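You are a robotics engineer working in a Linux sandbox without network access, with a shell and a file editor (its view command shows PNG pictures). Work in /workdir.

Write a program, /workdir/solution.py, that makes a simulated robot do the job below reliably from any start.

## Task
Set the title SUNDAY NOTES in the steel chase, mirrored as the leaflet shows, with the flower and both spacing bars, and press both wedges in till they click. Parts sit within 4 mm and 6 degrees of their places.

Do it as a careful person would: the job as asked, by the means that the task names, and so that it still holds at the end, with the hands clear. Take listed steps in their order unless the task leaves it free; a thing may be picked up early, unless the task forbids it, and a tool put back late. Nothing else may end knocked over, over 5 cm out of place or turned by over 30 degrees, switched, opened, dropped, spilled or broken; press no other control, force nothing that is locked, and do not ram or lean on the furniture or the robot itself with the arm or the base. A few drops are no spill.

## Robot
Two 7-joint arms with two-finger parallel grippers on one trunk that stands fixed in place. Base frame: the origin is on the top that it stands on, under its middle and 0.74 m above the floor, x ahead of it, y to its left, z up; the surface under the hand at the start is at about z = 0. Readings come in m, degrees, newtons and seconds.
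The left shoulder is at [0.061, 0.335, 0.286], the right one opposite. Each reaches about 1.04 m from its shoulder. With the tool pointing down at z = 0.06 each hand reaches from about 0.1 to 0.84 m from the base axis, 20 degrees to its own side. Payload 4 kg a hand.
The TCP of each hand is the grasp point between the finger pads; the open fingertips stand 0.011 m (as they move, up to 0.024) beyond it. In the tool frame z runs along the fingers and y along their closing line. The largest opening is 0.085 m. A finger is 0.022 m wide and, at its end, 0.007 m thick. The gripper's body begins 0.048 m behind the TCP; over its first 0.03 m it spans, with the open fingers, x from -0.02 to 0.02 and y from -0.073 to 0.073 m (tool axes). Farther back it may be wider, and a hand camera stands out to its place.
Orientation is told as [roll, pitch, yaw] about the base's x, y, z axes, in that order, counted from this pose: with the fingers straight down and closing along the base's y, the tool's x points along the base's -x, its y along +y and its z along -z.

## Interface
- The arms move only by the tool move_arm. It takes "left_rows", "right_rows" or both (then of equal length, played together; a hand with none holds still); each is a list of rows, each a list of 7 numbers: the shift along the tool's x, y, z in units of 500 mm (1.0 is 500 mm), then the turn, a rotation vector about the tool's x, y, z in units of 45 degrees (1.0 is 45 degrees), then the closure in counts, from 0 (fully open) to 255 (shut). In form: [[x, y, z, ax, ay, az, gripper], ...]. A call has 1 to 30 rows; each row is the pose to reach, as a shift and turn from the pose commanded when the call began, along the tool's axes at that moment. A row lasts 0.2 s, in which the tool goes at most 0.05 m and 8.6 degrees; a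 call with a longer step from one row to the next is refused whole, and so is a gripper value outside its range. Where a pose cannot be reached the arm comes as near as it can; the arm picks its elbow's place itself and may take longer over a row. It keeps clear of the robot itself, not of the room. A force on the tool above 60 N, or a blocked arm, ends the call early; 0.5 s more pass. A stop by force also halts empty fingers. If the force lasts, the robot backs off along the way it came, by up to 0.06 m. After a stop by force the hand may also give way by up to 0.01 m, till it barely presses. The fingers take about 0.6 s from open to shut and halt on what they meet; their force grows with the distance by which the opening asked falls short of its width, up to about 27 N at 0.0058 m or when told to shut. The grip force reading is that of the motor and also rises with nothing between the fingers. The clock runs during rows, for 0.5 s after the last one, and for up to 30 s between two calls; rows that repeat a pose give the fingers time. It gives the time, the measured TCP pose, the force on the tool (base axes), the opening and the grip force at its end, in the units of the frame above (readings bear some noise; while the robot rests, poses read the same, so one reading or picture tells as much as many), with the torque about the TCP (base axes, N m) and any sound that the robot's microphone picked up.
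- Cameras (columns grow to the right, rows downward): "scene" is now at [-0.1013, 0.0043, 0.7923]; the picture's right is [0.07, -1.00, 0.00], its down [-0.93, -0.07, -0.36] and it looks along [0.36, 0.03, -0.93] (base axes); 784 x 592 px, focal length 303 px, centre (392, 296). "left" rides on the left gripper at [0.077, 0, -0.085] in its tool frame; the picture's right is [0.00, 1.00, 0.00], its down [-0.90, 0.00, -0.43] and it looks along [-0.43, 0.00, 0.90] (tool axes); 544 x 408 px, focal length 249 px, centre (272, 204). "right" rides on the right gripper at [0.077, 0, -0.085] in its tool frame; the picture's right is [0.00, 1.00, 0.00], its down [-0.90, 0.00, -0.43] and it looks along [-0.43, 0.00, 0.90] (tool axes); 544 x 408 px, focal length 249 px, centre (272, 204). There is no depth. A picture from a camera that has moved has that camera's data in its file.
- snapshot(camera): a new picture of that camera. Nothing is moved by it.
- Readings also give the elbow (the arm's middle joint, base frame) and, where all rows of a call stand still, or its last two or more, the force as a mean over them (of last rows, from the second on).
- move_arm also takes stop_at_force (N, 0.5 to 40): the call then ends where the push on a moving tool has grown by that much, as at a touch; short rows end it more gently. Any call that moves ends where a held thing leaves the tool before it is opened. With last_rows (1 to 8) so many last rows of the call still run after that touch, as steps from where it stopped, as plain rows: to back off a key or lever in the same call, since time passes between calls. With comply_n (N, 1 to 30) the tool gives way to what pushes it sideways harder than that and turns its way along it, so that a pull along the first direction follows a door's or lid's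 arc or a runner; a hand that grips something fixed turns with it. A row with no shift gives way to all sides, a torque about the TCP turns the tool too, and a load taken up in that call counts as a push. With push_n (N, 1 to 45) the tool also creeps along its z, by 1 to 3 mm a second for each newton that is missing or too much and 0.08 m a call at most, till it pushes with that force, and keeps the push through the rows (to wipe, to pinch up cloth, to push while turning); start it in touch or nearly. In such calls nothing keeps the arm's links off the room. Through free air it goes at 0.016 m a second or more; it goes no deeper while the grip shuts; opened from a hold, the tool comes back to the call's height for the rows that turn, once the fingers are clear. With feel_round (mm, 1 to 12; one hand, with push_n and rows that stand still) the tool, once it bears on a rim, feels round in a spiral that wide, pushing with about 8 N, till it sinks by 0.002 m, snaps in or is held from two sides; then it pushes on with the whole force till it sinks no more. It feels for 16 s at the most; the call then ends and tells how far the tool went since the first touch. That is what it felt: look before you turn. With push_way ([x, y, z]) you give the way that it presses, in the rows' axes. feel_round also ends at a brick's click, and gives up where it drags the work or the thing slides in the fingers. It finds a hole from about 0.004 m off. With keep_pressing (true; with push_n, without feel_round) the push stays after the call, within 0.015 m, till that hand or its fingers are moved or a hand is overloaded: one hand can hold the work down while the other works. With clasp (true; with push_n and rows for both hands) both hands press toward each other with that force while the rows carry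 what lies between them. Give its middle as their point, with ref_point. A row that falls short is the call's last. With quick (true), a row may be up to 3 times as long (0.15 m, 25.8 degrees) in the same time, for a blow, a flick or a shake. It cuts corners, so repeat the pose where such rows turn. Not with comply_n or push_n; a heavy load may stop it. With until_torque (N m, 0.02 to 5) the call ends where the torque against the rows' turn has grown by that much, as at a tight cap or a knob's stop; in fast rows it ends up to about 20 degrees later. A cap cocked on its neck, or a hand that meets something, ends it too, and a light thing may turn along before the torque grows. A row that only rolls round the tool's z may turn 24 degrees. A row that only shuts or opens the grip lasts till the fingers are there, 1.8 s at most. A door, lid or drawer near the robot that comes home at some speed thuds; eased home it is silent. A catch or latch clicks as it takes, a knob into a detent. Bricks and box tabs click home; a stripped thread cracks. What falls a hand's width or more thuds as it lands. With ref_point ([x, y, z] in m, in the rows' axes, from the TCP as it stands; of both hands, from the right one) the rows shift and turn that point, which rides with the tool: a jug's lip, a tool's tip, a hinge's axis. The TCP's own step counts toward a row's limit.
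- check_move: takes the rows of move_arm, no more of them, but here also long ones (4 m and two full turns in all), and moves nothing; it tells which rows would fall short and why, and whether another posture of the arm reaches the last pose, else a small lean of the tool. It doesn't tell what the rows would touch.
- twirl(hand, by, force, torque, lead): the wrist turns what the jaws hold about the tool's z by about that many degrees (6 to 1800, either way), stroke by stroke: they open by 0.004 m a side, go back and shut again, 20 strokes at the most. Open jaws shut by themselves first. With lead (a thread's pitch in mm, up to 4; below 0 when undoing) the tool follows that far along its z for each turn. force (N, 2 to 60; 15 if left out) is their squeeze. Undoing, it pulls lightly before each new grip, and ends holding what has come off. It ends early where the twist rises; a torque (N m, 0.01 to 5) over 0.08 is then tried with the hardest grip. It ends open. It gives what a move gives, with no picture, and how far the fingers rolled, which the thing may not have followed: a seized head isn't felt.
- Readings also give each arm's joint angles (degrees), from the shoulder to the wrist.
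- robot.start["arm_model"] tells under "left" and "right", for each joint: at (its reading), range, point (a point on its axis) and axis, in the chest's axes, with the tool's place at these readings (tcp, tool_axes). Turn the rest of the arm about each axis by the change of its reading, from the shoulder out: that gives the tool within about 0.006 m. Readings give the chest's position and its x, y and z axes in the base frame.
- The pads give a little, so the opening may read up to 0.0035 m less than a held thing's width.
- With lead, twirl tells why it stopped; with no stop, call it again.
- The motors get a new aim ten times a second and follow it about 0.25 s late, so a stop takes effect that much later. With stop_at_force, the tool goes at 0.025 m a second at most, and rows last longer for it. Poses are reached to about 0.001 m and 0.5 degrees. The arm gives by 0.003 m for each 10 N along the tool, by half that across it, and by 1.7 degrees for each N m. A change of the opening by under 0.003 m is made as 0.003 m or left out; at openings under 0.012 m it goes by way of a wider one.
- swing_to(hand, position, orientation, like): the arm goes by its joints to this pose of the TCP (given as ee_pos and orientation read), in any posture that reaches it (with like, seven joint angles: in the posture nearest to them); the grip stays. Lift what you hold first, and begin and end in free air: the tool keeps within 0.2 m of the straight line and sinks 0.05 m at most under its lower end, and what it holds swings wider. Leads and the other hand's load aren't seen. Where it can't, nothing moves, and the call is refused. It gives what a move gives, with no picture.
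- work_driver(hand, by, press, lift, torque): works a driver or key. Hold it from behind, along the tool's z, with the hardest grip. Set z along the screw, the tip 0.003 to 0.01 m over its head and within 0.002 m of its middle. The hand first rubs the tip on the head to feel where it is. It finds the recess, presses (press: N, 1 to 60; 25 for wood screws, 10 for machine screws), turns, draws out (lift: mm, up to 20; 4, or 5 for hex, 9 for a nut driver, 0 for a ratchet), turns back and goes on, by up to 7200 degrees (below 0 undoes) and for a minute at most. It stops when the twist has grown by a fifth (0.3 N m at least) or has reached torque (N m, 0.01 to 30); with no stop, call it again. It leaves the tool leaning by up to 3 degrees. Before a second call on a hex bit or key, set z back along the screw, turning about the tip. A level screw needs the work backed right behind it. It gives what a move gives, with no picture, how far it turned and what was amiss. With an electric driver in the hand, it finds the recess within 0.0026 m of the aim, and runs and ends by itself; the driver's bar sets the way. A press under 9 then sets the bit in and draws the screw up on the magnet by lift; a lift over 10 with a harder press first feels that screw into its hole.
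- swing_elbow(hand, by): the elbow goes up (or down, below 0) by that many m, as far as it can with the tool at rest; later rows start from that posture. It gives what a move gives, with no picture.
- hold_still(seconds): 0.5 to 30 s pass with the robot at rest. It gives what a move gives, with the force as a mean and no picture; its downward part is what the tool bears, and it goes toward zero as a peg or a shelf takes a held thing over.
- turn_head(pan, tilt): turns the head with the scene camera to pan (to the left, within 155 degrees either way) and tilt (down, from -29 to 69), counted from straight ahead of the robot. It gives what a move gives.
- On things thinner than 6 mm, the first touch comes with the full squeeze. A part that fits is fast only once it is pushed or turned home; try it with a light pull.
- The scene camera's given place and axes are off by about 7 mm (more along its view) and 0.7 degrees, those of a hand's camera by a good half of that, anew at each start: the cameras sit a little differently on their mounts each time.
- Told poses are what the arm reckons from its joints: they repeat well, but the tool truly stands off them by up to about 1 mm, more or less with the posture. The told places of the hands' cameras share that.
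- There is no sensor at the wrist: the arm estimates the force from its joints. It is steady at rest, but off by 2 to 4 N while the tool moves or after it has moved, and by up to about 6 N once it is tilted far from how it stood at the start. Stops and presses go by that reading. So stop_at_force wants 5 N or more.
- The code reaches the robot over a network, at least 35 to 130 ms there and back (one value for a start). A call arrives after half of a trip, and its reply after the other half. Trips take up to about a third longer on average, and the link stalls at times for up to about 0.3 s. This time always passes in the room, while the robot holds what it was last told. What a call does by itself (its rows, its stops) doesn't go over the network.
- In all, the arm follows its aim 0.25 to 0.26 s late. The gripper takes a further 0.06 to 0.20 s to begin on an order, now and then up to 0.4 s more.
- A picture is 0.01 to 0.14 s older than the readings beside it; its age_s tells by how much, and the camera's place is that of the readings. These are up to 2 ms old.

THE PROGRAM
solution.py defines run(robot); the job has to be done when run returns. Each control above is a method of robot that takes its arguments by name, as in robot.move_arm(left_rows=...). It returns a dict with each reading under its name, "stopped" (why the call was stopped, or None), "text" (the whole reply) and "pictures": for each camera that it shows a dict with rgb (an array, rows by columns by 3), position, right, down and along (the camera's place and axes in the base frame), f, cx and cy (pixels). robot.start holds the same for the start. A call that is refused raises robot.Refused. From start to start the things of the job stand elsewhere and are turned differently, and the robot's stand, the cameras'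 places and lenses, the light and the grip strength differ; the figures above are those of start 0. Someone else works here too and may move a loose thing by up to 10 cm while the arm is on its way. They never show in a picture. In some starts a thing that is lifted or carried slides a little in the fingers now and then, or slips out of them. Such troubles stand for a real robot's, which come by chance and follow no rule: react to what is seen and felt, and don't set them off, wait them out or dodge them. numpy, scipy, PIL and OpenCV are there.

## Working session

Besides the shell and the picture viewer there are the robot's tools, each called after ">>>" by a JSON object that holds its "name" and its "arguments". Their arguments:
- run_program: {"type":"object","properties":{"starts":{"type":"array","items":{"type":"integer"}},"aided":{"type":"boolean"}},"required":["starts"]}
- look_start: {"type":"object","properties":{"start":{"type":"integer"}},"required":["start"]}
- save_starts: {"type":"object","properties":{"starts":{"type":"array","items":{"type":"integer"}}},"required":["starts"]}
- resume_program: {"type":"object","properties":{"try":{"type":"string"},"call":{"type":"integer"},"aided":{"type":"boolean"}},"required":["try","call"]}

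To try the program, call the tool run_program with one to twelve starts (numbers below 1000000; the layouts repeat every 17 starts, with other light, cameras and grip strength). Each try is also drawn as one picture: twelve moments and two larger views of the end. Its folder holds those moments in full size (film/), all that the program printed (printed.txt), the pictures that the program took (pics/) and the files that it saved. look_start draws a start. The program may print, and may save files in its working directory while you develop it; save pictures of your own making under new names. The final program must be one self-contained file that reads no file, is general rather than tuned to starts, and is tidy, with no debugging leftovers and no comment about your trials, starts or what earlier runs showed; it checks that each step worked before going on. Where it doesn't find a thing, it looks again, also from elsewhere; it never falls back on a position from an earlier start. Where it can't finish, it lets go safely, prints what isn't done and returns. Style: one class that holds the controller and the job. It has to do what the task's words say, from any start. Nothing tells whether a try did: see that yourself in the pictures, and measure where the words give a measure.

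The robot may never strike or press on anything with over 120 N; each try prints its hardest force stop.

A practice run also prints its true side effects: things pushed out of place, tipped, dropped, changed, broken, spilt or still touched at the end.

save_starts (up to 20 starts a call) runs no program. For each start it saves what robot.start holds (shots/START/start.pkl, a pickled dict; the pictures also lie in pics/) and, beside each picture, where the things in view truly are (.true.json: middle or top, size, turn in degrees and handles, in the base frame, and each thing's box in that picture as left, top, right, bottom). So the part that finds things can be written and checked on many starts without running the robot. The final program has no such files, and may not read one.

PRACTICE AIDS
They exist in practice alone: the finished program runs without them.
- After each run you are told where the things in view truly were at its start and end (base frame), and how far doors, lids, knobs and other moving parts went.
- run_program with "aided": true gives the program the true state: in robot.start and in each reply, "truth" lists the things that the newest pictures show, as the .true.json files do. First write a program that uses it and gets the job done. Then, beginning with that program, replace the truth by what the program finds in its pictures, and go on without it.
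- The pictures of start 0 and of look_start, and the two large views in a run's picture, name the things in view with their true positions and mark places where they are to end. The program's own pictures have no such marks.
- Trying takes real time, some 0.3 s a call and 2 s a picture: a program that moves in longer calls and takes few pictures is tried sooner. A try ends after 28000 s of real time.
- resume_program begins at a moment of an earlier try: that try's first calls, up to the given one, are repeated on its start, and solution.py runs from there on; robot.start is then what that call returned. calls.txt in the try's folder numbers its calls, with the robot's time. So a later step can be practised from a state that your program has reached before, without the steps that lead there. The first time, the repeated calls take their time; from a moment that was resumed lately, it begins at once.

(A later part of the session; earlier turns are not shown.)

```bash
cd /workdir; cat src/d_vparts.py
```

```text
# ---------------------------------------------------------------- finding parts

def colour_of(kind):
    return {'bar': 'blue', 'wedge': 'red'}.get(kind, 'wood')


@cache
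def body(kind):
    """Corners of a part; those of a block without its raised sign."""
    half = HALF_SIZES[kind]
    top, bottom = (rectangle(-half, half, side * half[2]) for side in (1, -1))
    if kind == 'wedge':
        return np.concatenate([top, bottom + (0, 0, CHAMFER[2]), bottom - np.sign(bottom) * (*CHAMFER[:2], 0)])
    return np.concatenate([top - (0, 0, RELIEF * (kind != 'bar')), bottom])


@cache
def sign_of(kind):
    """A block's sign: points and directions along its outline, and the block's face at 10 and 1 pixels a millimetre."""
    loops = [np.array([point.split(',') for point in loop.split()], int) for loop in OUTLINES[kind].split('/')]
    face = np.full((10 * WIDTHS[kind], 320), 255, np.uint8)
    cv2.fillPoly(face, [loop[:, ::-1] + (160, 5 * WIDTHS[kind]) for loop in loops], 0)
    small = cv2.resize(np.float32(face), None, fx=0.1, fy=0.1, interpolation=cv2.INTER_AREA)
    corners = [np.c_[1e-4 * loop, np.full(len(loop), HALF_SIZES[kind][2])] for loop in loops]
    sides = [side for loop in corners for side in zip(loop, np.roll(loop, -1, 0)) if norm(side[1] - side[0]) > 0.0012]
    points, ways = along(sides, 0.0015)
    return Record(points=points, ways=ways, face=face, small=cv2.GaussianBlur(small, (3, 3), 0))


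def part_edges(kind):
    def model(view, pose):
        edges = [(colour_of(kind), *around(silhouette(view, pose, body(kind)), 0.004 if kind == 'bar' else 0.002))]
        eye = (inv(pose) @ view.pose)[:3, 3]
        if kind in OUTLINES and unit(eye)[2] > 0.4:
            points, ways = sign_of(kind).points, sign_of(kind).ways
            facing = (np.cross(ways, (0, 0, 1)) * (eye - points)).sum(1) > 0
            edges.append(('red' if kind == '*' else 'dark', points - np.outer(facing, (0, 0, RELIEF)), ways))
        return edges
    return model


def looseness(pose, rise, tilt):
    """How far a resting part may stray along and about its own axes."""
    upright = np.abs(pose[2, :3]) > 0.7
    return np.concatenate([np.where(upright, rise, 0.006), np.where(upright, 0.3, tilt)])


def fit_part(views, kind, pose, sigma, boxes=(), starts=((0, 0, 0),), pivot=np.eye(4)):
    """A part's pose from its edges and the share of them that fit, the best of some shifted first guesses."""
    reach = max(3, round(0.003 * views[0].f / norm(views[0].pose[:3, 3] - pose[:3, 3])))
    fits = [fit_edges(views, part_edges(kind), shift(*start) @ pose, sigma, (reach, 3, 2, 2), boxes, pose, pivot)
            for start in starts]
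    return max(fits, key=lambda fit: round(fit[1], 1))


def levelled(kind, pose):
    """The pose without tilts that are too small to tell."""
    least = {'bar': (0.0013, 0.003, 0.003), 'wedge': 0.002 if abs(pose[2, 2]) < 0.7 else 0.01}.get(kind, 0.0013)
    up = np.where(np.abs(pose[2, :3]) * HALF_SIZES[kind] < least, 0, pose[2, :3])
    return pose @ frame(Rotation.align_vectors([pose[2, :3]], [up])[0].as_matrix())


def resting(kind, rot, place):
    """The pose of a part that lies on the table or on a board, turned as given."""
    return frame(rot[..., :3, :3], (place[0], place[1], BOARD / 2 + np.abs(rot[2, :3]) @ HALF_SIZES[kind]))


def read_sign(view, place):
    """The likeliest kinds and poses of a block that stands upright near a place."""
    patch = 0.001 * grid(np.arange(-32, 33), np.arange(-35, 36), [0])
    poses = shift(place[0], place[1], 0.024) @ turn('z', np.arange(0, 360, 10))
    images = np.float32(sample(tone(view, 'light'), project(view, mapped(poses, patch)))).reshape(-1, 65, 71)
    guesses = []
    for kind in OUTLINES:
        face = sign_of(kind).small
        scores = np.array([cv2.matchTemplate(image, face, cv2.TM_CCOEFF_NORMED) for image in images])
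        scores = scores[:18] if kind in REVERSIBLE else scores
        for _ in range(3):
            yaw, *corner = np.unravel_index(scores.argmax(), scores.shape)
            middle = 0.001 * (corner + (np.array(face.shape) - (65, 71)) / 2)
            guesses.append((scores.max(), kind, poses[yaw] @ shift(*middle, -0.0105)))
            scores[np.arange(yaw - 3, yaw + 4) % len(scores)] = 0
    guesses.sort(key=lambda guess: -guess[0])
    return [(kind, pose) for score, kind, pose in guesses[:5] if score > max(0.4, guesses[0][0] - 0.12)]


def sign_match(view, kind, pose):
    """The correlation between a picture and the look of a block's face."""
    half = HALF_SIZES[kind]
    points = grid(*[np.arange(0.0004 - size, size - 0.0003, 0.0004) for size in half[:2]], [half[2] - RELIEF])
    points = points[visible(view, mapped(pose, points))]
    if len(points) < 1000:
        return 0.0
    rays = (inv(pose) @ view.pose)[:3, 3] - points
    places = points + half + np.multiply.outer(np.linspace(0, RELIEF, 4), rays / np.maximum(rays[:, 2:], 1e-3))
    expected = sample(sign_of(kind).face, 1e4 * places[..., 1::-1]).min(0)
    return np.nan_to_num(np.corrcoef(expected, sample(tone(view, 'light'), project(view, mapped(pose, points))))[0, 1])


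def in_sight(view, kind, pose, boxes=()):
    """The share of a part that a view would show, and none if it looks at it too flatly."""
    points = mapped(pose, grid(np.linspace(-1, 1, 5), (-1, 0, 1), (-1, 1)) * HALF_SIZES[kind])
    return visible(view, points, boxes).mean() * (unit(view.pose[:3, 3] - pose[:3, 3])[2] > 0.55)


def shadow(chart, kind, pose):
    """The polygon that a part covers on a chart, in its cells."""
    places = ground(chart.view, project(chart.view, mapped(pose, body(kind))), CHART_HEIGHT)
    return cv2.convexHull(np.float32(mapped(inv(chart.pose), places)[:, 1::-1] / CHART_CELL))[:, 0]


def slid(chart, kind, poses):
    """Slides a part from each of some poses to where it covers most votes nearby: their sums, and the new poses."""
    reach = 65 if kind == 'bar' else 26
    middle = shadow(chart, kind, poses[0]).mean(0)
    window = cv2.getRectSubPix(chart.votes[kind], (2 * reach + 1, 2 * reach + 1), middle.tolist())
    scores, slides = [], []
    for pose in poses:
        corners = shadow(chart, kind, pose)
        low = np.floor(corners.min(0))
        stamp = np.zeros(np.minimum(corners.max(0) - low + 2, 2 * reach).astype(int)[::-1], np.float32)
        cv2.fillConvexPoly(stamp, np.int32(np.round(16 * (corners - low))), 1, shift=4)
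        _, score, _, corner = cv2.minMaxLoc(cv2.matchTemplate(window, stamp, cv2.TM_CCORR))
        scores.append(score)
        slides.append(chart.pose[:3, :2] @ (corner + middle - reach - low)[::-1] * CHART_CELL)
    return np.array(scores), frame(at=np.array(slides)) @ poses


def resting_poses(kind, place):
    """The ways in which a part may lie on the table at a place."""
    yaws = turn('z', np.arange(0, 180, 4 if kind == 'bar' else 10))
    return np.array([resting(kind, yaw @ turn(*side), place) for side in RESTING_SIDES[kind] for yaw in yaws])


def match_outline(chart, kind, place):
    """The likeliest resting poses of a part whose colour shows near a place."""
    scores, poses = slid(chart, kind, resting_poses(kind, place))
    chosen = []
    for index in np.argsort(-scores):
        if scores.max() - scores[index] <= 0.4 * abs(scores.max()) \
                and not any(near(pose, twin, np.inf, 45) for pose in chosen for twin in turn('z', [0, 180]) @ poses[index]):
            chosen.append(poses[index])
    return chosen


def inkiness(view, pose, points, boxes=()):
    """How much some points of a block look like its sign rather than like wood or the table."""
    points = mapped(pose, points)
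    pixels = project(view, points[visible(view, points, boxes)])
    dark, wood, red = (sample(tone(view, name), pixels) for name in ('dark', 'wood', 'red'))
    return np.mean(((dark > 0.3) & (wood < 0.1)) | (red > 0.6)) if len(pixels) > 10 else 0.15


def overlap(view, kind, pose, boxes):
    """How well a part's outline and the patch of its colour cover each other, from 0 to 1; signs count for neither."""
    corners = project(view, mapped(pose, silhouette(view, pose, body(kind))))
    scale = view.f / norm(view.pose[:3, 3] - pose[:3, 3])
    pixels = corners.mean(0) + scale * grid(*[np.linspace(-1, 1, 70)] * 2) * (HALF_SIZES[kind].max() + 0.019)
    outward = unit(np.roll(corners, -1, 0) - corners)[:, ::-1] * (-1, 1)
    beyond = ((pixels[:, None] - corners) * outward).sum(-1).max(1) / scale
    counted = (beyond < 0.009) & visible(view, ground(view, pixels, BOARD), boxes)
    colour, dark, red = (sample(tone(view, name), pixels) for name in (colour_of(kind), 'dark', 'red'))
    counted &= (red < 0.55) | (kind == 'wedge')
    coloured = counted & (colour > (0.35 if kind == 'block' else 0.55) * np.percentile(colour[beyond < 0], 80))
    inside = counted & (beyond < 0) & (coloured | (dark < 0.3) | (kind != 'block'))
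    return (inside & coloured).sum() / max(1, (inside | coloured).sum())


def judged(view, kind, pose, boxes):
    """A guess at a part, fitted to a view: its pose, whether it fits and is sure, and how good the view was."""
    pose, share = fit_part([view], kind, pose, looseness(pose, 0.002, 0.02 if kind == 'wedge' else 0.1), boxes)
    match = sign_match(view, kind, pose) if kind in OUTLINES else share
    sight = view.pose[:3, 3] - pose[:3, 3]
    part = Record(kind=kind, pose=levelled(kind, pose), fits=share > 0.55 and match > 0.7, merit=match + share / 4,
                  quality=view.f / norm(sight) * unit(sight)[2] ** 2)
    part.merit += 0.15 * (kind == 'bar' and face_up(part))
    part.merit -= (kind == 'wedge') * (0.15 * (pose[2, 2] < -0.7) + 0.08 * (abs(pose[2, 1]) > 0.7))
    if kind == 'block':
        face, cover = 0.001 * grid(np.arange(-6, 7, 2), np.arange(-10, 11, 2), [10.7]), overlap(view, kind, pose, boxes)
        ink = inkiness(view, pose, face, [(pose @ shift(z=-0.002), HALF_SIZES[kind] - (0, 0, 0.002), 0)])
        part.merit += ink - 8 * max(0, 0.88 - cover) - 3 * np.sort(np.abs(pose[2, :3]))[1]
        part.quality *= 0.8 + ink
        part.fits = share > 0.5 and cover > 0.85 and part.quality > CLOSE_LOOK \
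            and inkiness(view, frame(at=pose[:3, 3]), face * (1, 0.6, 1)) < 0.2
    part.sure = part.fits and in_sight(view, kind, pose, boxes) > 0.85
    return part


def identify(chart, kind, place, boxes):
    """The part that rests near a place."""
    view = chart.view
    if view.f / norm(view.pose[:3, 3] - place) < LEAST_SCALE:
        return Record(kind=kind, pose=match_outline(chart, kind, place)[0], sure=False, quality=0)
    if kind == 'block':
        fits = [fit for fit in (judged(view, *guess, boxes) for guess in read_sign(view, place)) if fit.fits]
        if fits:
            return max(fits, key=lambda fit: fit.merit)
    poses = match_outline(chart, kind, place)
    if kind != 'bar':
        poses += [pose @ turn('x', 180) for pose in poses if abs(pose[2, 2]) < 0.5]
    return max((judged(view, kind, pose, boxes) for pose in poses), key=lambda fit: fit.merit)


def tumbled(charts, kind, place, boxes):
    """The pose of a part near a place from two views, however it leans and whatever it lies on; or None."""
    views, eyes = [chart.view for chart in charts], np.array([chart.view.pose[:3, 3] for chart in charts])
    poses = np.concatenate([resting_poses(kind, place), frame(Rotation.random(1500, 0).as_matrix(), place)])
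    scores, poses = map(np.array, zip(*(slid(chart, kind, poses) for chart in charts)))
    best, best_merit = None, 0.7
    for index in np.argsort(-scores.sum(0))[:12]:
        rays = unit(poses[:, index, :3, 3] - eyes)
        across = np.eye(3) - rays[:, :, None] * rays[:, None]
        guess = frame(poses[0, index, :3, :3], np.linalg.solve(across.sum(0), np.einsum('vij,vj', across, eyes)))
        for flip in turn('x', [0, 180] if kind == 'wedge' else [0]):
            pose, share = fit_part(views, kind, guess @ flip, np.array([0.005] * 3 + [0.2] * 3), boxes)
            cover = np.mean([overlap(view, kind, pose, boxes) for view in views])
            if -0.004 < corners_of(kind, pose)[:, 2].min() < 0.035 and (share + 2 * cover) / 3 > best_merit:
                best, best_merit = pose, (share + 2 * cover) / 3
    if best is not None and kind != 'wedge' and best[2, 2] < 0:
        return best @ turn('x', 180)
    return best


def blobs(mask):
    """The connected pieces of a mask, largest first, each as the indices of its cells."""
    _, labels, stats, _ = cv2.connectedComponentsWithStats(mask)
    cells = np.argwhere(labels)
    order = 1 + np.argsort(-stats[1:, cv2.CC_STAT_AREA])
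    return [cells[labels[tuple(cells.T)] == label] for label in order[:40]]


def colour_masks(view, places, seen):
    """Which cells of the chart show a block, a wedge or a bar."""
    pixels = np.float32(project(view, places))
    wood, red, blue = (cv2.remap(tone(view, name), pixels, None, cv2.INTER_LINEAR) for name in ('wood', 'red', 'blue'))
    tinted, reddish = seen & (red < 0.55) & (wood > 1.4 * red), np.uint8(seen & (red > 0.55))
    near_wood = cv2.dilate(np.uint8(tinted & (wood > 0.22)), np.ones((15, 15)))
    wooden = near_wood * (tinted & (wood > 0.12))
    for cells in blobs(reddish):
        if len(cells) * CHART_CELL ** 2 < FLOWER_AREA:
            wooden[tuple(cells.T)], reddish[tuple(cells.T)] = 1, 0
    wooden = cv2.morphologyEx(wooden, cv2.MORPH_CLOSE, cv2.getStructuringElement(cv2.MORPH_ELLIPSE, (9, 9)))
    wooden = cv2.morphologyEx(wooden, cv2.MORPH_OPEN, np.ones((5, 5)))
    for cells in blobs(wooden):
        if cells.min() < 10 or (wooden.shape - cells).min() < 10:
            wooden[tuple(cells.T)] = 0
    return {'wedge': reddish, 'block': wooden, 'bar': np.uint8(seen & (blue > 0.65))}


def make_chart(view, chase, boxes, known):
    """A view laid out on the table. For each kind of part, a cell votes 1 if it has its colour, else -1.

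    Cells that are hidden, or that show one of the known parts, do not vote.
    """
    pose = chase @ shift(*TABLE[0], CHART_HEIGHT)
    axes = [np.arange(0, high - low, CHART_CELL) for low, high in zip(*TABLE)]
    places = mapped(pose, grid(*axes, [0])).reshape(len(axes[0]), -1, 3)
    marks = [(chase @ shift(*np.mean(mark, 0), RIM), (*np.ptp(mark, axis=0) / 2, 0), 0.003) for mark in RED_MARKS]
    coarse = places[1::3, 1::3]
    seen = visible(view, coarse, boxes) & (unit(view.pose[:3, 3] - coarse)[..., 2] > 0.4)
    seen, unmarked = (cv2.erode(cv2.resize(np.uint8(mask), places.shape[1::-1], interpolation=cv2.INTER_NEAREST), None)
                      for mask in (seen, seen & visible(view, coarse, marks)))
    votes = {kind: np.float32((seen if kind == 'bar' else unmarked) * (2.0 * mask - 1))
             for kind, mask in colour_masks(view, places, seen > 0).items()}
    chart = Record(view=view, pose=pose, places=places, votes=votes)
    for part in known:
        strike(chart, part, {'*': ('block', 'wedge'), 'wedge': ('block', 'wedge'), 'bar': ['bar']}.get(part.kind, ['block']), 0)
    return chart


def strike(chart, part, kinds, vote):
    corners = np.int32(np.round(shadow(chart, part.kind, part.pose)))
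    for kind in kinds:
        cv2.fillConvexPoly(chart.votes[kind], corners, vote)
        cv2.polylines(chart.votes[kind], [corners], True, vote, 3)


def find_parts(view, chase, boxes, known=()):
    """All parts that show on the table, except in or behind some boxes; known parts are left out too."""
    chart, parts = make_chart(view, chase, boxes, known), []
    for kind, votes in chart.votes.items():
        for _ in range(20):
            cells = next(iter(blobs(np.uint8(votes > 0))), [])
            if len(cells) * CHART_CELL ** 2 < LEAST_AREA[kind]:
                break
            cell = cells[norm(cells - cells.mean(0), axis=1).argmin()]
            parts.append(identify(chart, kind, chart.places[tuple(cell)], [*boxes, *boxes_of(known)]))
            strike(chart, parts[-1], chart.votes, -1)
            cv2.circle(votes, cell[::-1].tolist(), 4, -1, -1)
    return parts
```

```bash
cd /workdir; cat src/e_class.py
```

```text
class Typesetter:
    """The controller of both arms, and the job."""

    def __init__(self, robot):
        self.robot, self.state = robot, robot.start
        self.arms = {hand: arm_model(robot.start, hand) for hand in HANDS}
        self.aim = {hand: self.tool(hand) for hand in HANDS}
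        self.opening = {hand: self.state[hand + '_grip_width'] for hand in HANDS}
        self.load = dict.fromkeys(HANDS)
        self.busy, self.resting = set(HANDS), {hand: self.joints(hand) for hand in HANDS}
        self.lenses, self.mounts, self.colours, self.camera_offsets = {}, {}, {}, {hand: [] for hand in HANDS}
        self.chase = self.scene_chase = self.leaflet = self.overview = None
        self.chases, self.parts, self.tried, self.astray = {}, [], [], []
        self.seated = self.detours = self.mishaps = 0
        self.in_doubt = self.clicked = False

    # ------------------------------------------------------------ controls

    def call(self, name, **arguments):
        reply = getattr(self.robot, name)(**arguments)
        self.state = {**self.state, **reply}
        self.clicked |= any(sound in str(reply.get('heard')) for sound in ('snap', 'click'))
        return self.state['stopped']

    def tool(self, hand):
        rot = Rotation.from_euler('xyz', self.state[hand + '_orientation'], degrees=True).as_matrix()
        return frame(rot, self.state[hand + '_ee_pos']) @ FINGERS_DOWN

    def joints(self, hand):
        return np.array(self.state[hand + '_joint angles'])

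    def rows(self, hand, poses):
        steps = offset(self.aim[hand], np.array(poses))
        for before, spin in zip(steps[:, 3:], steps[1:, 3:]):
            spin[:] = min(spin, spin - 2 * np.pi * unit(spin), key=lambda vector: norm(vector - before))
        steps /= [0.5] * 3 + [np.pi / 4] * 3
        closure = int(round(255 * np.clip(1 - self.opening[hand] / FULL_OPENING, 0, 1)))
        return {hand + '_rows': [[*map(float, step), closure] for step in steps]}

    def move(self, hand, corners, step=0.04, **options):
        """Moves the tool straight from pose to pose. Returns why it did not get there, or None."""
        poses = [self.aim[hand]]
        for corner in corners:
            distance, angle = apart(poses[-1], corner)
            poses.extend(between(poses[-1], corner, int(np.ceil(max(distance / step, angle / 7.5, 1e-3)))))
        for first in range(1, len(poses), 20):
            batch = poses[first:first + 20]
            stopped = self.call('move_arm', **self.rows(hand, batch), **options)
            reached, pressing = near(batch[-1], self.tool(hand), 0.005, 3), norm(self.state[hand + '_force']) > 8
            if stopped or not (reached or pressing):
                self.aim[hand] = self.tool(hand)
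            else:
                self.aim[hand] = batch[-1] if pressing or options else between(batch[-1], self.tool(hand), 5)[0]
            if stopped or not reached:
                return stopped or 'the arm fell short'
        return None

    def go(self, hand, corners, **options):
        stopped = self.move(hand, corners, **options)
        if stopped:
            raise RuntimeError(stopped)

    def set_opening(self, hand, opening):
        if abs(opening - self.opening[hand]) > 0.001:
            self.opening[hand] = opening
            self.call('move_arm', **self.rows(hand, [self.aim[hand]] * 2))

    def swing(self, hand, stops):
        """Goes by the joints through some postures, in short pieces so that the way is known."""
        for stop in stops:
            start = self.joints(hand)
            pieces = int(np.abs(stop - start)[:6].max() // 50) + 1
            for joints in np.linspace(start, stop, pieces + 1)[1:]:
                pose = forward(self.arms[hand], joints)[0]
                angles = Rotation.from_matrix((pose @ FINGERS_DOWN)[:3, :3]).as_euler('xyz', degrees=True)
                stopped = self.call('swing_to', hand=hand, position=pose[:3, 3].tolist(),
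                                    orientation=angles.tolist(), like=joints.tolist())
                self.aim[hand] = self.tool(hand)
                if stopped or np.abs(self.joints(hand) - joints).max() > 20:
                    raise RuntimeError(stopped or 'the arm took another posture')

    # ------------------------------------------------------------ free space

    def arm_boxes(self, hand, margin=0.0):
        """An arm as it stands while it is not at work."""
        tool, points, _ = forward(self.arms[hand], self.resting[hand])
        return [rod(points[1], points[3], 0.055 + margin), rod(points[3], points[5], 0.05 + margin),
                rod(points[5], mapped(tool, [(0, 0, -0.16)])[0], 0.045 + margin),
                (tool @ shift(0.02, 0, -0.075), (0.075, 0.075, 0.095), margin)]

    def trunk_boxes(self, margin=0.0):
        columns = [rod(arm.points[1] * (1, 1, 0), arm.points[1], 0.05 + margin) for arm in self.arms.values()]
        return [*columns, (shift(z=0.02), (0.02, 0.02, 0.005), 0.028), (shift(z=0.09), (0.07, 0.02, 0.01), 0.012),
                rod((0, 0, 0.05), (-0.15, 0, 0.75), 0.02), (shift(-0.13, 0, 0.8), (0.03, 0.03, 0.03), 0.05)]

    def room_boxes(self):
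        """The walls behind and left of the table, and the leaflet with its stand."""
        boxes = [(self.chase @ shift(y=TABLE[1][1] + 0.5), (3, 0.5, 3), 0.02),
                 (self.chase @ shift(x=TABLE[0][0] - 0.55), (0.5, 3, 3), 0.02)]
        if self.leaflet is not None:
            sheet = self.leaflet @ turn('x', 90 - LEAFLET_LEAN) @ shift(0, LEAFLET_LENGTH / 2, -0.002)
            boxes += [(sheet, (LEAFLET_WIDTH / 2, LEAFLET_LENGTH / 2, 0.002), 0.008),
                      (self.leaflet @ shift(0, 0.15, 0.11), (LEAFLET_WIDTH / 2, 0.04, 0.11), 0.008)]
        return boxes

    def tall_boxes(self, hand):
        return [*self.trunk_boxes(0.011), *self.room_boxes(), *self.arm_boxes(other(hand), 0.02)]

    def part_boxes(self, skip=None):
        return boxes_of(part for part in [*self.parts, *self.seated_parts()] if part is not skip)

    def rim_boxes(self):
        middle, half = np.add(OUTSIDE, POCKET) / 2, np.subtract(OUTSIDE, POCKET) / 2
        boxes = [(shift(side * middle[0], 0, RIM / 2), (half[0], OUTSIDE[1], RIM / 2)) for side in (-1, 1)]
        boxes += [(shift(0, side * middle[1], RIM / 2), (OUTSIDE[0], half[1], RIM / 2)) for side in (-1, 1)]
        boxes += [(shift(side * (OUTSIDE[0] + 0.01), 0, 0.004), (0.01, 0.01, 0.004)) for side in (-1, 1)]
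        return [(self.chase @ pose, half, 0) for pose, half in boxes]

    def shape(self, hand):
        """The hand as it is now, with what it holds."""
        return shape_of(self.opening[hand], self.load[hand])

    def hand_gap(self, hand, tools, shape, skip=None):
        centres = mapped(tools, shape.centres)
        boxes = [*self.tall_boxes(hand), *self.rim_boxes(), *self.part_boxes(skip)]
        return np.minimum(gap(centres, shape.radii, boxes), (centres[..., 2] - shape.radii).min(-1) - BOARD)

    def way_gap(self, hand, tools, shape, skip=None):
        """The least room for a hand along a way; a load also has to stay over the table."""
        room = self.hand_gap(hand, tools, shape, skip).min()
        if shape.loaded:
            places = (inv(self.chase) @ tools)[..., :2, 3]
            room = min(room, (places - TABLE[0]).min(), (TABLE[1] - places).min())
        return room

    def arm_gap(self, hand, joints):
        return gap(*arm_spheres(self.arms[hand], joints), self.tall_boxes(hand))

    def free_postures(self, hand, pose):
        joints = postures(self.arms[hand], pose)
        return joints[self.arm_gap(hand, joints) > 0.005] if len(joints) else joints

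    # ------------------------------------------------------------ ways through the air

    def sweeps(self, hand, start, goal, shape):
        """Tool paths from pose to pose, as corners, the best first. A load stays low, and beside the work if it can."""
        first, last = raised(start, shape), raised(goal, shape)
        quaternion = Rotation.from_matrix(last[:3, :3] @ first[:3, :3].T).as_quat(canonical=True)
        short = np.degrees(2 * np.arctan2(quaternion[2], quaternion[3]))
        middle, shoulder = (first[:3, 3] + last[:3, 3]) / 2, self.arms[hand].points[1]
        vias = [middle, shoulder + 0.45 * unit((middle - shoulder) * (1, 1, 0) + (0.05, 0, 0)), *mapped(self.chase, VIAS)]
        work = [(pose, half + (0, 0, 1), 0) for pose, half, _ in boxes_of(self.seated_parts())]
        paths, costs = [], []
        for yaw, via, rise, steady in product((short, short - np.copysign(360, short)), vias, (0, 0.04, 0.15), (1, 0)):
            shares = np.linspace(0, 1, 7) if steady else np.clip(np.linspace(-0.25, 1.25, 7), 0, 1)
            turns = turn('z', yaw * shares) @ first @ nudge(np.outer(shares, offset(first, turn('z', -yaw) @ last)))
            ends, via = (first[:3, 3], last[:3, 3]), np.array([*via[:2], middle[2]])
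            places = [*np.linspace(ends[0], via, 3, endpoint=False), *np.linspace(via, ends[1], 4)] if steady \
                else [ends[0], *[via] * 5, ends[1]]
            corners = raised(frame(turns[:, :3, :3], places), shape, CARRY_HEIGHT + rise)
            paths.append([start, *corners, goal])
            lengths, legs = norm(np.subtract(ends, via), axis=1), np.linspace(ends, [via] * 2, 20)[..., None, :]
            risk = shape.loaded and 6 * rise + 0.08 * (gap(via[None], 0, [(self.chase, (*OUTSIDE, 1), 0)]) < 0.02) \
                + 4 * (gap(legs, 0, work) < 0.012).mean(0) @ lengths
            costs.append(lengths.sum() + abs(yaw) / 900 + 0.05 * (not steady) + 2 * rise + risk)
        return np.array(paths)[np.argsort(costs)]

    def routes(self, hand, joints, corners, shape, skip=None):
        """Clear tool paths from the first of some poses to the second, from where the arm can go on through the rest.

        Yields the corners of each whole path, and the posture at its end.
        """
        paths = self.sweeps(hand, *corners[:2], shape)
        paths = np.concatenate([paths, np.tile(np.reshape(corners[2:], (-1, 4, 4)), (len(paths), 1, 1, 1))], 1)
        for batch in (paths[:6], paths[6:]):
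            tools = between(batch[:, :-1], batch[:, 1:], 4).reshape(len(batch), -1, 4, 4)
            courses, fine = track(self.arms[hand], joints, tools)
            for index in np.flatnonzero(fine):
                if self.arm_gap(hand, courses[index, 4:]).min() > 0 \
                        and self.way_gap(hand, tools[index, 4:28], shape, skip) > 0.002 \
                        and self.way_gap(hand, tools[index, 28:32], shape, skip) > 0:
                    yield batch[index], courses[index, -1]

    def possible(self, hand, corners):
        """Whether the robot itself finds that it can go through some poses, the first being where it is."""
        poses = between(corners[:-1], corners[1:], min(3, 30 // (len(corners) - 1))).reshape(-1, 4, 4)
        return hand + ' hand would fall short' not in self.robot.check_move(**self.rows(hand, poses))

    def sweep_to(self, hand, goal, onward=(), suits=None):
        """Goes to a pose along a tool path. Tells if it could."""
        routes = self.routes(hand, self.joints(hand), [self.aim[hand], goal, *onward], self.shape(hand))
        for corners, joints in islice(routes, 4):
            if (suits is None or suits(joints)) and self.possible(hand, corners):
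                self.go(hand, corners[1:9], step=0.03 if self.load[hand] else 0.04)
                return True
        return False

    def joint_way(self, hand, start, ends):
        """Postures that lead clear of everything from one posture to one of some others, or None."""
        arm, shape, chance = self.arms[hand], self.shape(hand), np.random.default_rng(self.mishaps)
        arm_room = min(0, self.arm_gap(hand, start) - 0.003)
        hand_room = min(0.004, self.way_gap(hand, forward(arm, start)[0], shape) - 0.002)

        def clear(first, second):
            joints = np.linspace(first, second, int(np.abs(first - second).max() // 3) + 3)[1:]
            return self.arm_gap(hand, joints).min() > arm_room \
                and self.way_gap(hand, forward(arm, joints)[0], shape) > hand_room

        for end in ends:
            if clear(start, end):
                return [end]
        trees = [[start]], [[end] for end in ends]
        for attempt in range(200 if len(ends) else 0):
            shares = chance.dirichlet((1, 1, 1), 7).T
            via = (shares * (start, ends[attempt % len(ends)], PARKED)).sum(0) + chance.normal(0, 5 + attempt / 8, 7)
            via = np.clip(via, *arm.limits.T)
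            if not clear(via, via):
                continue
            links = [next((way for way in sorted(tree, key=lambda way: effort(way[-1], via))[:3]
                           if clear(way[-1], via)), None) for tree in trees]
            if all(links):
                return [*links[0][1:], via, *links[1][::-1]]
            for tree, link in zip(trees, links):
                if link:
                    tree.append([*link, via])
        return None

    def swing_to_any(self, hand, ends):
        """Lifts the hand and goes by the joints to one of some postures. Tells if it could."""
        for height in (0.14, CARRY_HEIGHT + 0.02, CARRY_HEIGHT):
            lift = between(self.aim[hand], raised(self.aim[hand], self.shape(hand), height), 4)
            course, fine = track(self.arms[hand], self.joints(hand), lift[None])
            if fine[0] and self.way_gap(hand, lift[1:], self.shape(hand)) > 0.004:
                break
        stops = self.joint_way(hand, course[0, -1], ends)
        if stops:
            if apart(self.aim[hand], lift[-1])[0] > 0.002:
                self.move(hand, lift[-1:])
            self.swing(hand, stops)
        return bool(stops)

    def swing_over(self, hand, goal, onward=(), suits=None):
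        """Goes by the joints to above a pose, and then down to it. Tells if it could."""
        arm = self.arms[hand]
        for height in (0.12, CARRY_HEIGHT):
            top = raised(goal, self.shape(hand), height)
            seeds = self.free_postures(hand, top)
            if not len(seeds) or self.way_gap(hand, between(goal, top, 4), self.shape(hand)) < 0:
                continue
            corners = np.array([top, top, goal, *onward])
            tools = between(corners[:-1], corners[1:], 4).reshape(-1, 4, 4)
            courses, fine = track(arm, seeds, np.tile(tools, (len(seeds), 1, 1, 1)))
            courses = courses[fine & (self.arm_gap(hand, courses).min(1) > 0)]
            order = np.argsort(effort(self.joints(hand), courses[:, 3]) + strain(arm, courses[:, 3]))
            ends = (course[3] for course in courses[order[:8]] if suits is None or suits(course[-1]))
            if self.swing_to_any(hand, list(islice(ends, 3))):
                if not self.possible(hand, corners[1:]):
                    return False
                self.go(hand, [goal])
                return True
        return False

    def travel(self, hand, goal, onward=(), suits=None):
        """Brings the tool to a pose from which it can go on through some more, into a posture that suits."""
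        self.park(other(hand))
        self.busy.add(hand)
        return self.sweep_to(hand, goal, onward, suits) or self.swing_over(hand, goal, onward, suits)

    def park(self, hand):
        """Folds an arm up high over its own shoulder."""
        if hand in self.busy:
            roll = np.clip(self.joints(hand)[6], -120, 120)
            ends = [PARKED + (inward, 0, 0, 0, 0, 0, roll) for inward in (-15, 0, 15, 30)]
            yaw = yaw_of(self.aim[hand] @ FINGERS_DOWN)
            middle = shift(0.4, self.arms[hand].points[1, 1] / 2, 0.2) @ turn('z', yaw) @ FINGERS_DOWN
            if not (self.swing_to_any(hand, ends) or self.sweep_to(hand, middle) and self.swing_to_any(hand, ends)):
                raise RuntimeError(f'the {hand} arm has no clear way up')
            self.busy.discard(hand)
            self.resting[hand] = self.joints(hand)
```

```bash
cd /workdir; cat src/f_see.py src/g_hands.py
```

```text
    # ------------------------------------------------------------ looking

    def view(self, camera, picture=None):
        """A new picture, with the camera's true place, what of the robot hides it, and colours against the table's."""
        if picture is None:
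            self.call('snapshot', camera=camera)
            picture = self.state['pictures'][camera]
        view = make_view(picture)
        view.camera = camera
        self.lenses[camera] = {'f': view.f, 'centre': view.centre, 'size': view.size}
        if camera == 'scene':
            view.cover = [*self.trunk_boxes()[:-1], *self.arm_boxes('left'), *self.arm_boxes('right')]
        else:
            view.tool = view.pose @ inv(CAMERA_MOUNT)
            self.camera_offsets[camera].append(self.tool(camera)[:3, 3] - view.tool[:3, 3])
            view.tool[:3, 3] += np.mean(self.camera_offsets[camera], 0)
            if camera not in self.mounts:
                self.mounts[camera] = camera_mount(view)[0]
            view.pose = view.tool @ self.mounts[camera]
            opening = self.load[camera].width if self.load[camera] else self.state[camera + '_grip_width']
            view.cover = [*self.trunk_boxes(), *gripper_boxes(view.tool, opening)]
        if camera not in self.colours:
            if self.chase is None:
                self.colours[camera] = table_colour(view, grid(np.arange(0, 0.55, 0.015), np.arange(-0.3, 0.3, 0.015), [0]))
            else:
                self.colours[camera] = table_colour(view, self.table_points(0.015), self.room_boxes())
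        view.logs, view.tones = view.logs - self.colours[camera], {}
        return view

    def table_points(self, spacing):
        return mapped(self.chase, grid(*[np.arange(low + spacing, high, spacing) for low, high in zip(*TABLE)], [0]))

    def scan(self, picture=None):
        """Finds the chase and the leaflet with the head's camera, which turns to either side if need be."""
        ahead, tilt = self.robot.start['head pan, tilt']
        for pan in (ahead, ahead + 30, ahead - 30):
            if abs(self.state['head pan, tilt'][0] - pan) > 1:
                self.call('turn_head', pan=pan, tilt=tilt)
            self.overview, picture = self.view('scene', picture), None
            chase = find_chase(self.overview)
            if chase is not None:
                leaflet, share = find_leaflet(self.overview, chase)
                self.chase = self.scene_chase = chase
                self.leaflet = leaflet if share > 0.3 or self.leaflet is None else self.leaflet
                return True
        return False

    def sight_chase(self, hand):
        """Looks at the whole chase with a hand, whose own errors then go into its idea of where the chase is."""
        for distances in ((0.22, 0.26, 0.3), (0.28, 0.34), (0.2,)):
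            view = self.look_at('chase', self.chase @ shift(z=RIM / 2), distances, [hand])
            found = view and find_chase(view)
            if found is not None and near(found, self.chase, 0.06, 10):
                self.chase = self.chases[hand] = self.fit_chase(view, found, 0.004)
                return view
        return None

    def fit_chase(self, view, pose, lengthwise, boxes=()):
        """The chase's pose in a view, near a given one; `lengthwise` tells how far it may stray along x."""
        sigma = np.array([lengthwise, 0.002, 0.0003, 0.002, 0.002, 0.02])
        pose, share = fit_edges([view], chase_edges, pose, sigma, (3, 3, 2, 2), [*self.part_boxes(), *boxes])
        if share < 0.3:
            raise RuntimeError('the chase does not show where it should')
        return frame(at=pose[:3, 3]) @ turn('z', yaw_of(pose))

    def notice(self, view):
        """Brings the list of loose parts up to date with a picture."""
        boxes = self.room_boxes()
        seated, old = self.seated_parts(), list(self.parts)
        found = [new for new in find_parts(view, self.chase, boxes, seated)
                 if not any(new.kind == part.kind and apart(new.pose, part.pose)[0] < 0.01 for part in seated)]
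        for new in sorted(found, key=lambda part: not part.sure):
            alike = [part for part in (old if new.sure else self.parts) if colour_of(part.kind) == colour_of(new.kind)]
            twin = min(alike, key=lambda part: distance_to(part, new), default=None)
            if twin is None or distance_to(twin, new) > (0.004 if twin.sure and new.sure else 0.022):
                self.parts.append(Record(**vars(new), looks=0, fails=0))
                continue
            old = [part for part in old if part is not twin]
            if twin.sure and 'merit' in vars(new) and (twin.kind, abs(twin.pose[2, 2]) > 0.7) in (('wedge', 1), ('bar', 0)):
                same = judged(view, twin.kind, twin.pose, boxes)
                new = same if same.fits and same.merit > new.merit - 0.35 else new
            if (new.sure, 1.25 * new.quality) >= (twin.sure, twin.quality):
                vars(twin).update(vars(new))
        for part in old:
            poses = [shift(*step) @ part.pose for step in grid(*[(-0.012, 0.012)] * 2, [0])]
            if min(in_sight(view, part.kind, pose, boxes) for pose in poses) < 0.9:
                continue
            if view.f / norm(view.pose[:3, 3] - part.pose[:3, 3]) > LEAST_SCALE:
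                same = judged(view, part.kind, part.pose, [*boxes, *boxes_of(seated), *self.rim_boxes()])
                if same.fits and part.kind != 'block':
                    part.pose, part.sure = same.pose, True
                else:
                    self.forget(part)
            elif part.sure and in_sight(view, part.kind, part.pose, [*boxes, *boxes_of([*found, *seated])]) > 0.9:
                self.forget(part)

    def knows(self, part):
        return any(part is known for known in self.parts)

    def forget(self, part):
        self.parts = [known for known in self.parts if known is not part]

    def look_at(self, kind, pose, distances=(0.17, 0.22), hands=HANDS):
        """Brings a hand's camera over a thing, as straight above it as may be. Returns the view, or None."""
        yaw, lean, slant, distance = grid(np.arange(0, 360, 30), (0, 15, -15, 30, -30, 45, 60), (8, 22, 33), distances).T
        sight = distance[:, None] * np.c_[-np.sin(np.radians(slant)), 0 * slant, np.cos(np.radians(slant))]
        tools = frame(at=pose[:3, 3]) @ turn('z', yaw) @ FINGERS_DOWN @ turn('y', lean) \
            @ frame(at=-CAMERA_MOUNT[:3, 3] - sight)
        costs = ((lean - slant) / 25) ** 2 + np.abs(lean) / 60 + 8 * distance + slant / 60
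        choices = []
        for hand in hands:
            clear = self.hand_gap(hand, tools, shape_of(FULL_OPENING)) > 0.012
            fine = (index for index in np.argsort(costs) if clear[index] and len(self.free_postures(hand, tools[index]))
                    and self.would_show(hand, tools[index], kind, pose))
            choices += [(costs[index] + self.toil(hand, tools[index]), hand, index) for index in islice(fine, 30)]
        for _, hand, index in sorted(choices)[:10]:
            self.opening[hand] = FULL_OPENING
            if self.travel(hand, tools[index]):
                return self.view(hand)
        return None

    def would_show(self, hand, tool, kind, pose):
        view = Record(pose=tool @ CAMERA_MOUNT, **self.lenses[hand], cover=gripper_boxes(tool, FULL_OPENING))
        boxes = [*self.trunk_boxes(), *self.room_boxes()]
        return all(in_sight(view, kind, shift(*step) @ pose, boxes) > 0.9 for step in grid(*[(-0.008, 0.008)] * 2, [0]))

    def examine(self, part):
        """Takes a close look at a part; another one, if that has not helped before."""
        part.looks += 1
        distances = ((0.17, 0.22), (0.2, 0.26), (0.15,))[part.looks % 3 - 1]
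        view = self.look_at(part.kind, part.pose, distances) or self.look_at('block', part.pose)
        if view:
            self.notice(view)
            if part.looks > 1 and not part.sure and self.knows(part):
                self.puzzle_out(part, view)

    def puzzle_out(self, part, view):
        """Looks at a part from a little aside as well, to find its pose if it does not simply rest on the table."""
        hand, seated = view.camera, self.seated_parts()
        for tool in self.aim[hand] @ frame(at=[(0, 0.06, 0), (0, -0.06, 0), (-0.05, 0, 0), (0.05, 0, 0)]):
            if self.would_show(hand, tool, 'block', part.pose) and self.sweep_to(hand, tool):
                kind = part.kind if part.kind in RESTING_SIDES else 'block'
                charts = [make_chart(each, self.chase, self.room_boxes(), seated) for each in (view, self.view(hand))]
                pose = tumbled(charts, kind, part.pose[:3, 3], [*boxes_of(seated), *self.rim_boxes()])
                if pose is not None:
                    vars(part).update(kind=kind, pose=pose, sure=True, quality=CLOSE_LOOK)
                return

    def survey(self):
        """Looks over the table with the head, both arms being out of the way."""
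        for hand in HANDS:
            self.park(hand)
        view = self.view('scene')
        view.pose = self.chase @ inv(self.scene_chase) @ view.pose
        self.notice(view)
        return view

    def comb(self):
        """Looks over the whole table with the hands' cameras, one place at a time, the least seen first."""
        places = mapped(self.chase, grid(np.arange(-0.6, 0.61, 0.15), np.arange(-0.28, 0.36, 0.12), [0.01]))
        while len(places):
            hidden = ~visible(self.overview, places, self.room_boxes())
            place = places[(norm(places - self.chase[:3, 3], axis=1) - 0.3 * hidden).argmin()]
            view = self.look_at('block', shift(*place), (0.26, 0.3))
            left = norm(places - place, axis=1) > 0.01
            if view:
                self.notice(view)
                left &= np.array([in_sight(view, 'bar', shift(*spot)) < 1 for spot in places])
                yield
            places = places[left]

    # ------------------------------------------------------------ choosing grasps

    def toil(self, hand, tool):
        """How much work it is to bring the tool to a pose; infinite where the arm cannot get there."""
        joints = self.free_postures(hand, tool)
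        work = effort(self.joints(hand), joints) / 2 + strain(self.arms[hand], joints)
        return work.min(initial=np.inf) + 0.4 * (other(hand) in self.busy)

    def holds(self, part, pose, grasps):
        """The grasps with which a hand can take a part that lies at a pose, the best first."""
        pose = grounded(part.kind, pose)
        poses = twins(part.kind, pose) if pose[2, 2] > 0.7 else [pose]
        choices = []
        for pose, grasp, hand in product(poses, grasps, HANDS):
            tool = pose @ grasp.pose
            toil = self.toil(hand, tool)
            if toil == np.inf or not len(self.free_postures(hand, tool @ HOVER)):
                continue
            way = np.array([tool, tool @ shift(z=-0.015), tool @ HOVER])
            spare = next((spare for spare in (0.016, 0.008)
                          if self.hand_gap(hand, way, shape_of(grasp.width + spare), part).min() > 0.0002), None)
            standoff = spare and next((step for step in STANDOFFS if len(self.free_postures(hand, tool @ step))
                                       and self.hand_gap(hand, tool @ step, shape_of(0.05)) > 0.008), None)
            if standoff is not None:
                tries = sum(hand == used and near(tool, aim, 0.015, 20) for used, aim in self.tried)
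                choices.append(Record(hand=hand, pose=pose, grasp=grasp, opening=grasp.width + spare, standoff=standoff,
                                      load=Record(kind=part.kind, width=grasp.width, pose=squared(inv(grasp.pose))),
                                      cost=grasp.cost + toil + (spare < 0.01) + tries ** 2))
        return sorted(choices, key=lambda hold: hold.cost)

    def can_put(self, hand, part, width, tools):
        return all(len(self.free_postures(hand, tool)) for tool in (tools[0], tools[-1])) \
            and self.hand_gap(hand, np.array(tools), shape_of(width + 0.004), part).min() > 0

    def setting_holds(self, part, pose):
        """The holds with which a part can go straight into the next slot of its kind."""
        kind, slot = next((entry for entry in SLOTS[self.seated:] if entry[0] == part.kind), SLOTS[0])
        way = self.chase @ slot @ way_in(kind)[[0, -1]]
        choices = [hold for hold in self.holds(part, pose, setting_grasps(kind, slot)) if hold.hand in self.chases
                   and self.can_put(hold.hand, part, hold.grasp.width, way @ hold.grasp.pose)]
        for hold in choices:
            hold.targets, hold.purpose = [way @ hold.grasp.pose], 'set'
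            hold.cost += self.toil(hold.hand, hold.targets[0][0]) / 2
        return sorted(choices, key=lambda hold: hold.cost)

    def shifting_holds(self, part, pose, roll, wanted=lambda pose: True):
        """The holds with which a part can be moved, or rolled by a quarter turn, to wanted poses on free spots."""
        spots = self.free_spots(part.kind, part)
        grasps = (rolling_grasps if roll else moving_grasps)(part.kind, pose)
        for hold in self.holds(part, pose, grasps)[:24]:
            hold.rest, hold.purpose = hold.grasp.box @ turn('y', -90 * roll), 'roll' if roll else 'move'
            places = self.places_for(hold.hand, hold.load, hold.rest, hold.pose @ hold.grasp.pose, spots, part)
            hold.spots = list(islice((place for place in places if not near(place, pose, 0.04, 25) and wanted(place)), 3))
            hold.targets = [[shift(z=0.025) @ tool, tool] for tool in (spot @ hold.grasp.pose for spot in hold.spots)]
            if hold.spots:
                yield hold

    def turning_holds(self, part, pose, wanted=lambda pose: True):
        """The holds with which a part that is not face up gets a quarter turn; a bar is tipped over where it lies."""
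        if part.kind != 'bar':
            yield from self.shifting_holds(part, pose, True, wanted)
            return
        for hold in self.holds(part, pose, tipping_grasps(pose)):
            hold.targets, hold.purpose = [frame(at=[(0, 0, 0.025), (0, 0, 0.01)]) @ hold.pose @ hold.grasp.tipped], 'tip'
            if self.can_put(hold.hand, part, hold.grasp.width + 0.004, hold.targets[0]):
                yield hold

    def free_spots(self, kind, skip=None):
        """Poses on the table or on a board with room for a part and a hand around them, and how awkward each is."""
        size = HALF_SIZES[kind] * (1, 1, 0) if kind == 'bar' else np.array([0.017, 0.017, 0])
        choices = grid(np.arange(-0.42, 0.43, 0.035), np.arange(-0.245, 0.18, 0.035), [0], np.arange(0, 360, 30))
        spots = self.chase @ frame(at=choices[:, :3]) @ turn('z', choices[:, 3])
        points = mapped(spots, grid(np.linspace(-1, 1, 5), (-1, 0, 1), [0]) * (size + (0.012, 0.012, 0)))
        blue = sample(tone(self.overview, 'blue'), project(self.overview, points))
        table, board = (np.abs(blue) < 0.13).mean(1), ((blue > 0.2) & (blue < 0.6)).mean(1)
        spots[:, 2, 3] += BOARD * (board > table)
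        boxes = [*self.part_boxes(skip), *self.rim_boxes(), (self.chase, (*POCKET, RIM), 0)]
        tall = gap(points, 0, [*self.trunk_boxes(), *self.room_boxes()])
        room = np.minimum(gap(points, 0, boxes), tall - 0.05)
        reach = np.array([norm(spots[:, :2, 3] - arm.points[1, :2], axis=1) for arm in self.arms.values()])
        awkward = np.maximum(0, np.abs(reach - 0.47) - 0.1)
        costs = norm(choices[:, :2], axis=1) + 4 * awkward.min(0) + awkward.max(0) - 4 * np.minimum(room, 0.04) \
            - 2 * np.minimum(tall, 0.15) + 0.05 * board
        fine = visible(self.overview, points).all(1) & (np.minimum(table, board) < 0.1) & (room > 0.012)
        return Record(poses=spots[fine], costs=costs[fine])

    def places_for(self, hand, load, rest, start, spots, skip=None):
        """Poses on free spots, with the part's frame `rest` level, at which a hand can leave its load."""
        poses = spots.poses @ shift(z=np.abs(rest[:3, 2]) @ HALF_SIZES[load.kind]) @ inv(rest)
        tools = poses @ inv(load.pose)
        wrists = norm(tools[:, :3, 3] - WRIST_LENGTH * tools[:, :3, 2] - self.arms[hand].points[1], axis=1)
        distances, angles = apart(start, tools)
        costs = spots.costs + distances / 3 + angles / 600 + 3 * np.maximum(0, np.abs(wrists - 0.52) - 0.12)
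        fine = (poses[index] for index in np.argsort(costs)[:300] if self.can_put(
            hand, skip, load.width + 0.012, [shift(z=0.025) @ tools[index], tools[index] @ HOVER, tools[index]]))
        return islice(fine, 30)

    def leads_on(self, part, hold, joints):
        """Whether a tool path leads from a grasp, made in a given posture, to one of the hold's targets."""
        tool, shape = hold.pose @ hold.grasp.pose, shape_of(0, hold.load)
        return any(any(self.routes(hold.hand, joints, [tool, *target], shape, part)) for target in hold.targets)

    def handy(self, part, pose):
        """Whether a part that lay at a pose could be set, or else rolled, from there without lifting it high."""
        if pose[2, 2] > 0.7 and part.kind == 'block':
            return True
        holds = self.setting_holds(part, pose) if pose[2, 2] > 0.7 else self.turning_holds(part, pose)
        for hold in islice(holds, 3):
            joints = self.free_postures(hold.hand, hold.pose @ hold.grasp.pose)
            if self.leads_on(part, hold, joints[strain(self.arms[hold.hand], joints).argmin()]):
                return True
        return False

    # ------------------------------------------------------------ taking and putting down

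    def approach(self, part, holds, low):
        """Brings a hand near a part for the first of some holds to which there is a way, and returns that hold.

        If the part is to stay low, the arm takes a posture from which it can carry it along a tool path.
        """
        for hold in islice(holds, 8):
            tool, self.opening[hold.hand] = hold.pose @ hold.grasp.pose, hold.opening
            suits = partial(self.leads_on, part, hold) if low else None
            if self.travel(hold.hand, tool @ hold.standoff, [tool @ HOVER, tool], suits):
                self.tried.append((hold.hand, tool))
                return hold
        return None

    def take(self, part, hold):
        """Measures a part in two pictures, grips it and lifts it. Tells if it lay as planned for."""
        hand, kind, grasp = hold.hand, part.kind, hold.grasp
        views, before = [self.view(hand)], part.pose
        self.notice(views[0])
        pose = min(twins(kind, part.pose), key=lambda twin: apart(hold.pose, twin)[1])
        if part.kind != kind or not self.knows(part) or apart(hold.pose, pose)[1] > 15:
            return False
        boxes = [*self.part_boxes(part), *self.rim_boxes()]
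        starts = grid(*[(0, -0.003, 0.003)] * 2, [0]) if part.pose is before else [(0, 0, 0)]
        pose = fit_part(views, kind, pose, looseness(pose, 0.002, 0.05), boxes, starts)[0]
        self.go(hand, [levelled(kind, pose) @ grasp.pose @ HOVER])
        views.append(self.view(hand))
        pose = fit_part(views, kind, pose, looseness(pose, 0.004, 0.15), boxes)[0]
        pose, share = fit_part(views, kind, levelled(kind, pose), looseness(pose, 0.004, 1e-4), boxes)
        part.sure, part.quality = False, 0
        if share < 0.5:
            return False
        part.pose = pose = grounded(kind, pose, -0.001)
        tool = pose @ grasp.pose
        self.go(hand, [tool @ shift(z=-0.03)])
        self.go(hand, [tool], step=0.005, stop_at_force=12)
        self.set_opening(hand, 0)
        self.load[hand] = Record(kind=kind, width=grasp.width, pose=squared(inv(self.tool(hand)) @ pose))
        self.forget(part)
        if kind == 'bar' and abs(abs(self.state[hand + '_grip_width'] - grasp.width) - 0.004) < 0.001:
            part = self.let_go(hand, 0.012)
            part.pose, part.sure = max(part.pose @ turn('x', [90, -90]), key=lambda pose: pose[2, 2]), True
            return False
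        self.check_grip(hand)
        self.go(hand, [shift(z=0.015) @ self.aim[hand]], step=0.008)
        self.check_grip(hand)
        return True

    def holding(self, hand):
        return -0.0055 < self.state[hand + '_grip_width'] - self.load[hand].width < 0.0045

    def check_grip(self, hand):
        if not self.holding(hand):
            raise RuntimeError(f'the {self.load[hand].kind} is not in the {hand} hand')

    def let_go(self, hand, spare):
        """Opens the fingers and draws them back. The part counts as a loose one that lies where it was left."""
        load, self.load[hand] = self.load[hand], None
        part = loose(load.kind, self.tool(hand) @ load.pose)
        self.parts.append(part)
        self.set_opening(hand, load.width + spare)
        self.move(hand, [self.aim[hand] @ shift(z=-0.02)], step=0.01)
        return part

    def tip_over(self, hand, tool):
        """Stands a bar on one of its lower edges, leaning so far that it falls flat once the fingers are gone."""
        if not self.travel(hand, shift(z=0.025) @ tool, [shift(z=0.01) @ tool]):
            raise RuntimeError('no way to tip the bar over')
        self.check_grip(hand)
        self.move(hand, [shift(z=-0.001) @ tool], step=0.002, stop_at_force=6)
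        part = self.let_go(hand, 0.005)
        part.pose = resting('bar', turn('z', yaw_of(part.pose)), part.pose[:3, 3])
        self.move(hand, [shift(z=0.04) @ self.aim[hand]])

    def put_aside(self, hand, rest, planned=()):
        """Puts the load down with its frame `rest` level, at one of some planned poses or else on any free spot."""
        load = self.load[hand]
        poses = [*planned, *islice(self.places_for(hand, load, rest, self.aim[hand], self.free_spots(load.kind)), 8)]
        for go_to, pose in product((self.sweep_to, self.swing_over), poses):
            tool = pose @ inv(load.pose)
            if self.can_put(hand, None, load.width + 0.012, [tool]) and go_to(hand, shift(z=0.025) @ tool, [tool]):
                self.check_grip(hand)
                self.move(hand, [shift(z=0.008) @ tool], step=0.005, stop_at_force=12)
                self.move(hand, [shift(z=-0.001) @ tool], step=0.002, stop_at_force=8)
                self.check_grip(hand)
                if self.tool(hand)[2, 3] - tool[2, 3] > 0.012:
                    self.parts.append(loose('block', pose))
                    raise RuntimeError(f'something lies under the {load.kind}')
                part = self.let_go(hand, 0.016)
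                part.pose, part.sure = pose, load.kind != 'block'
                return
        raise RuntimeError(f'no room to put the {load.kind} down')
```

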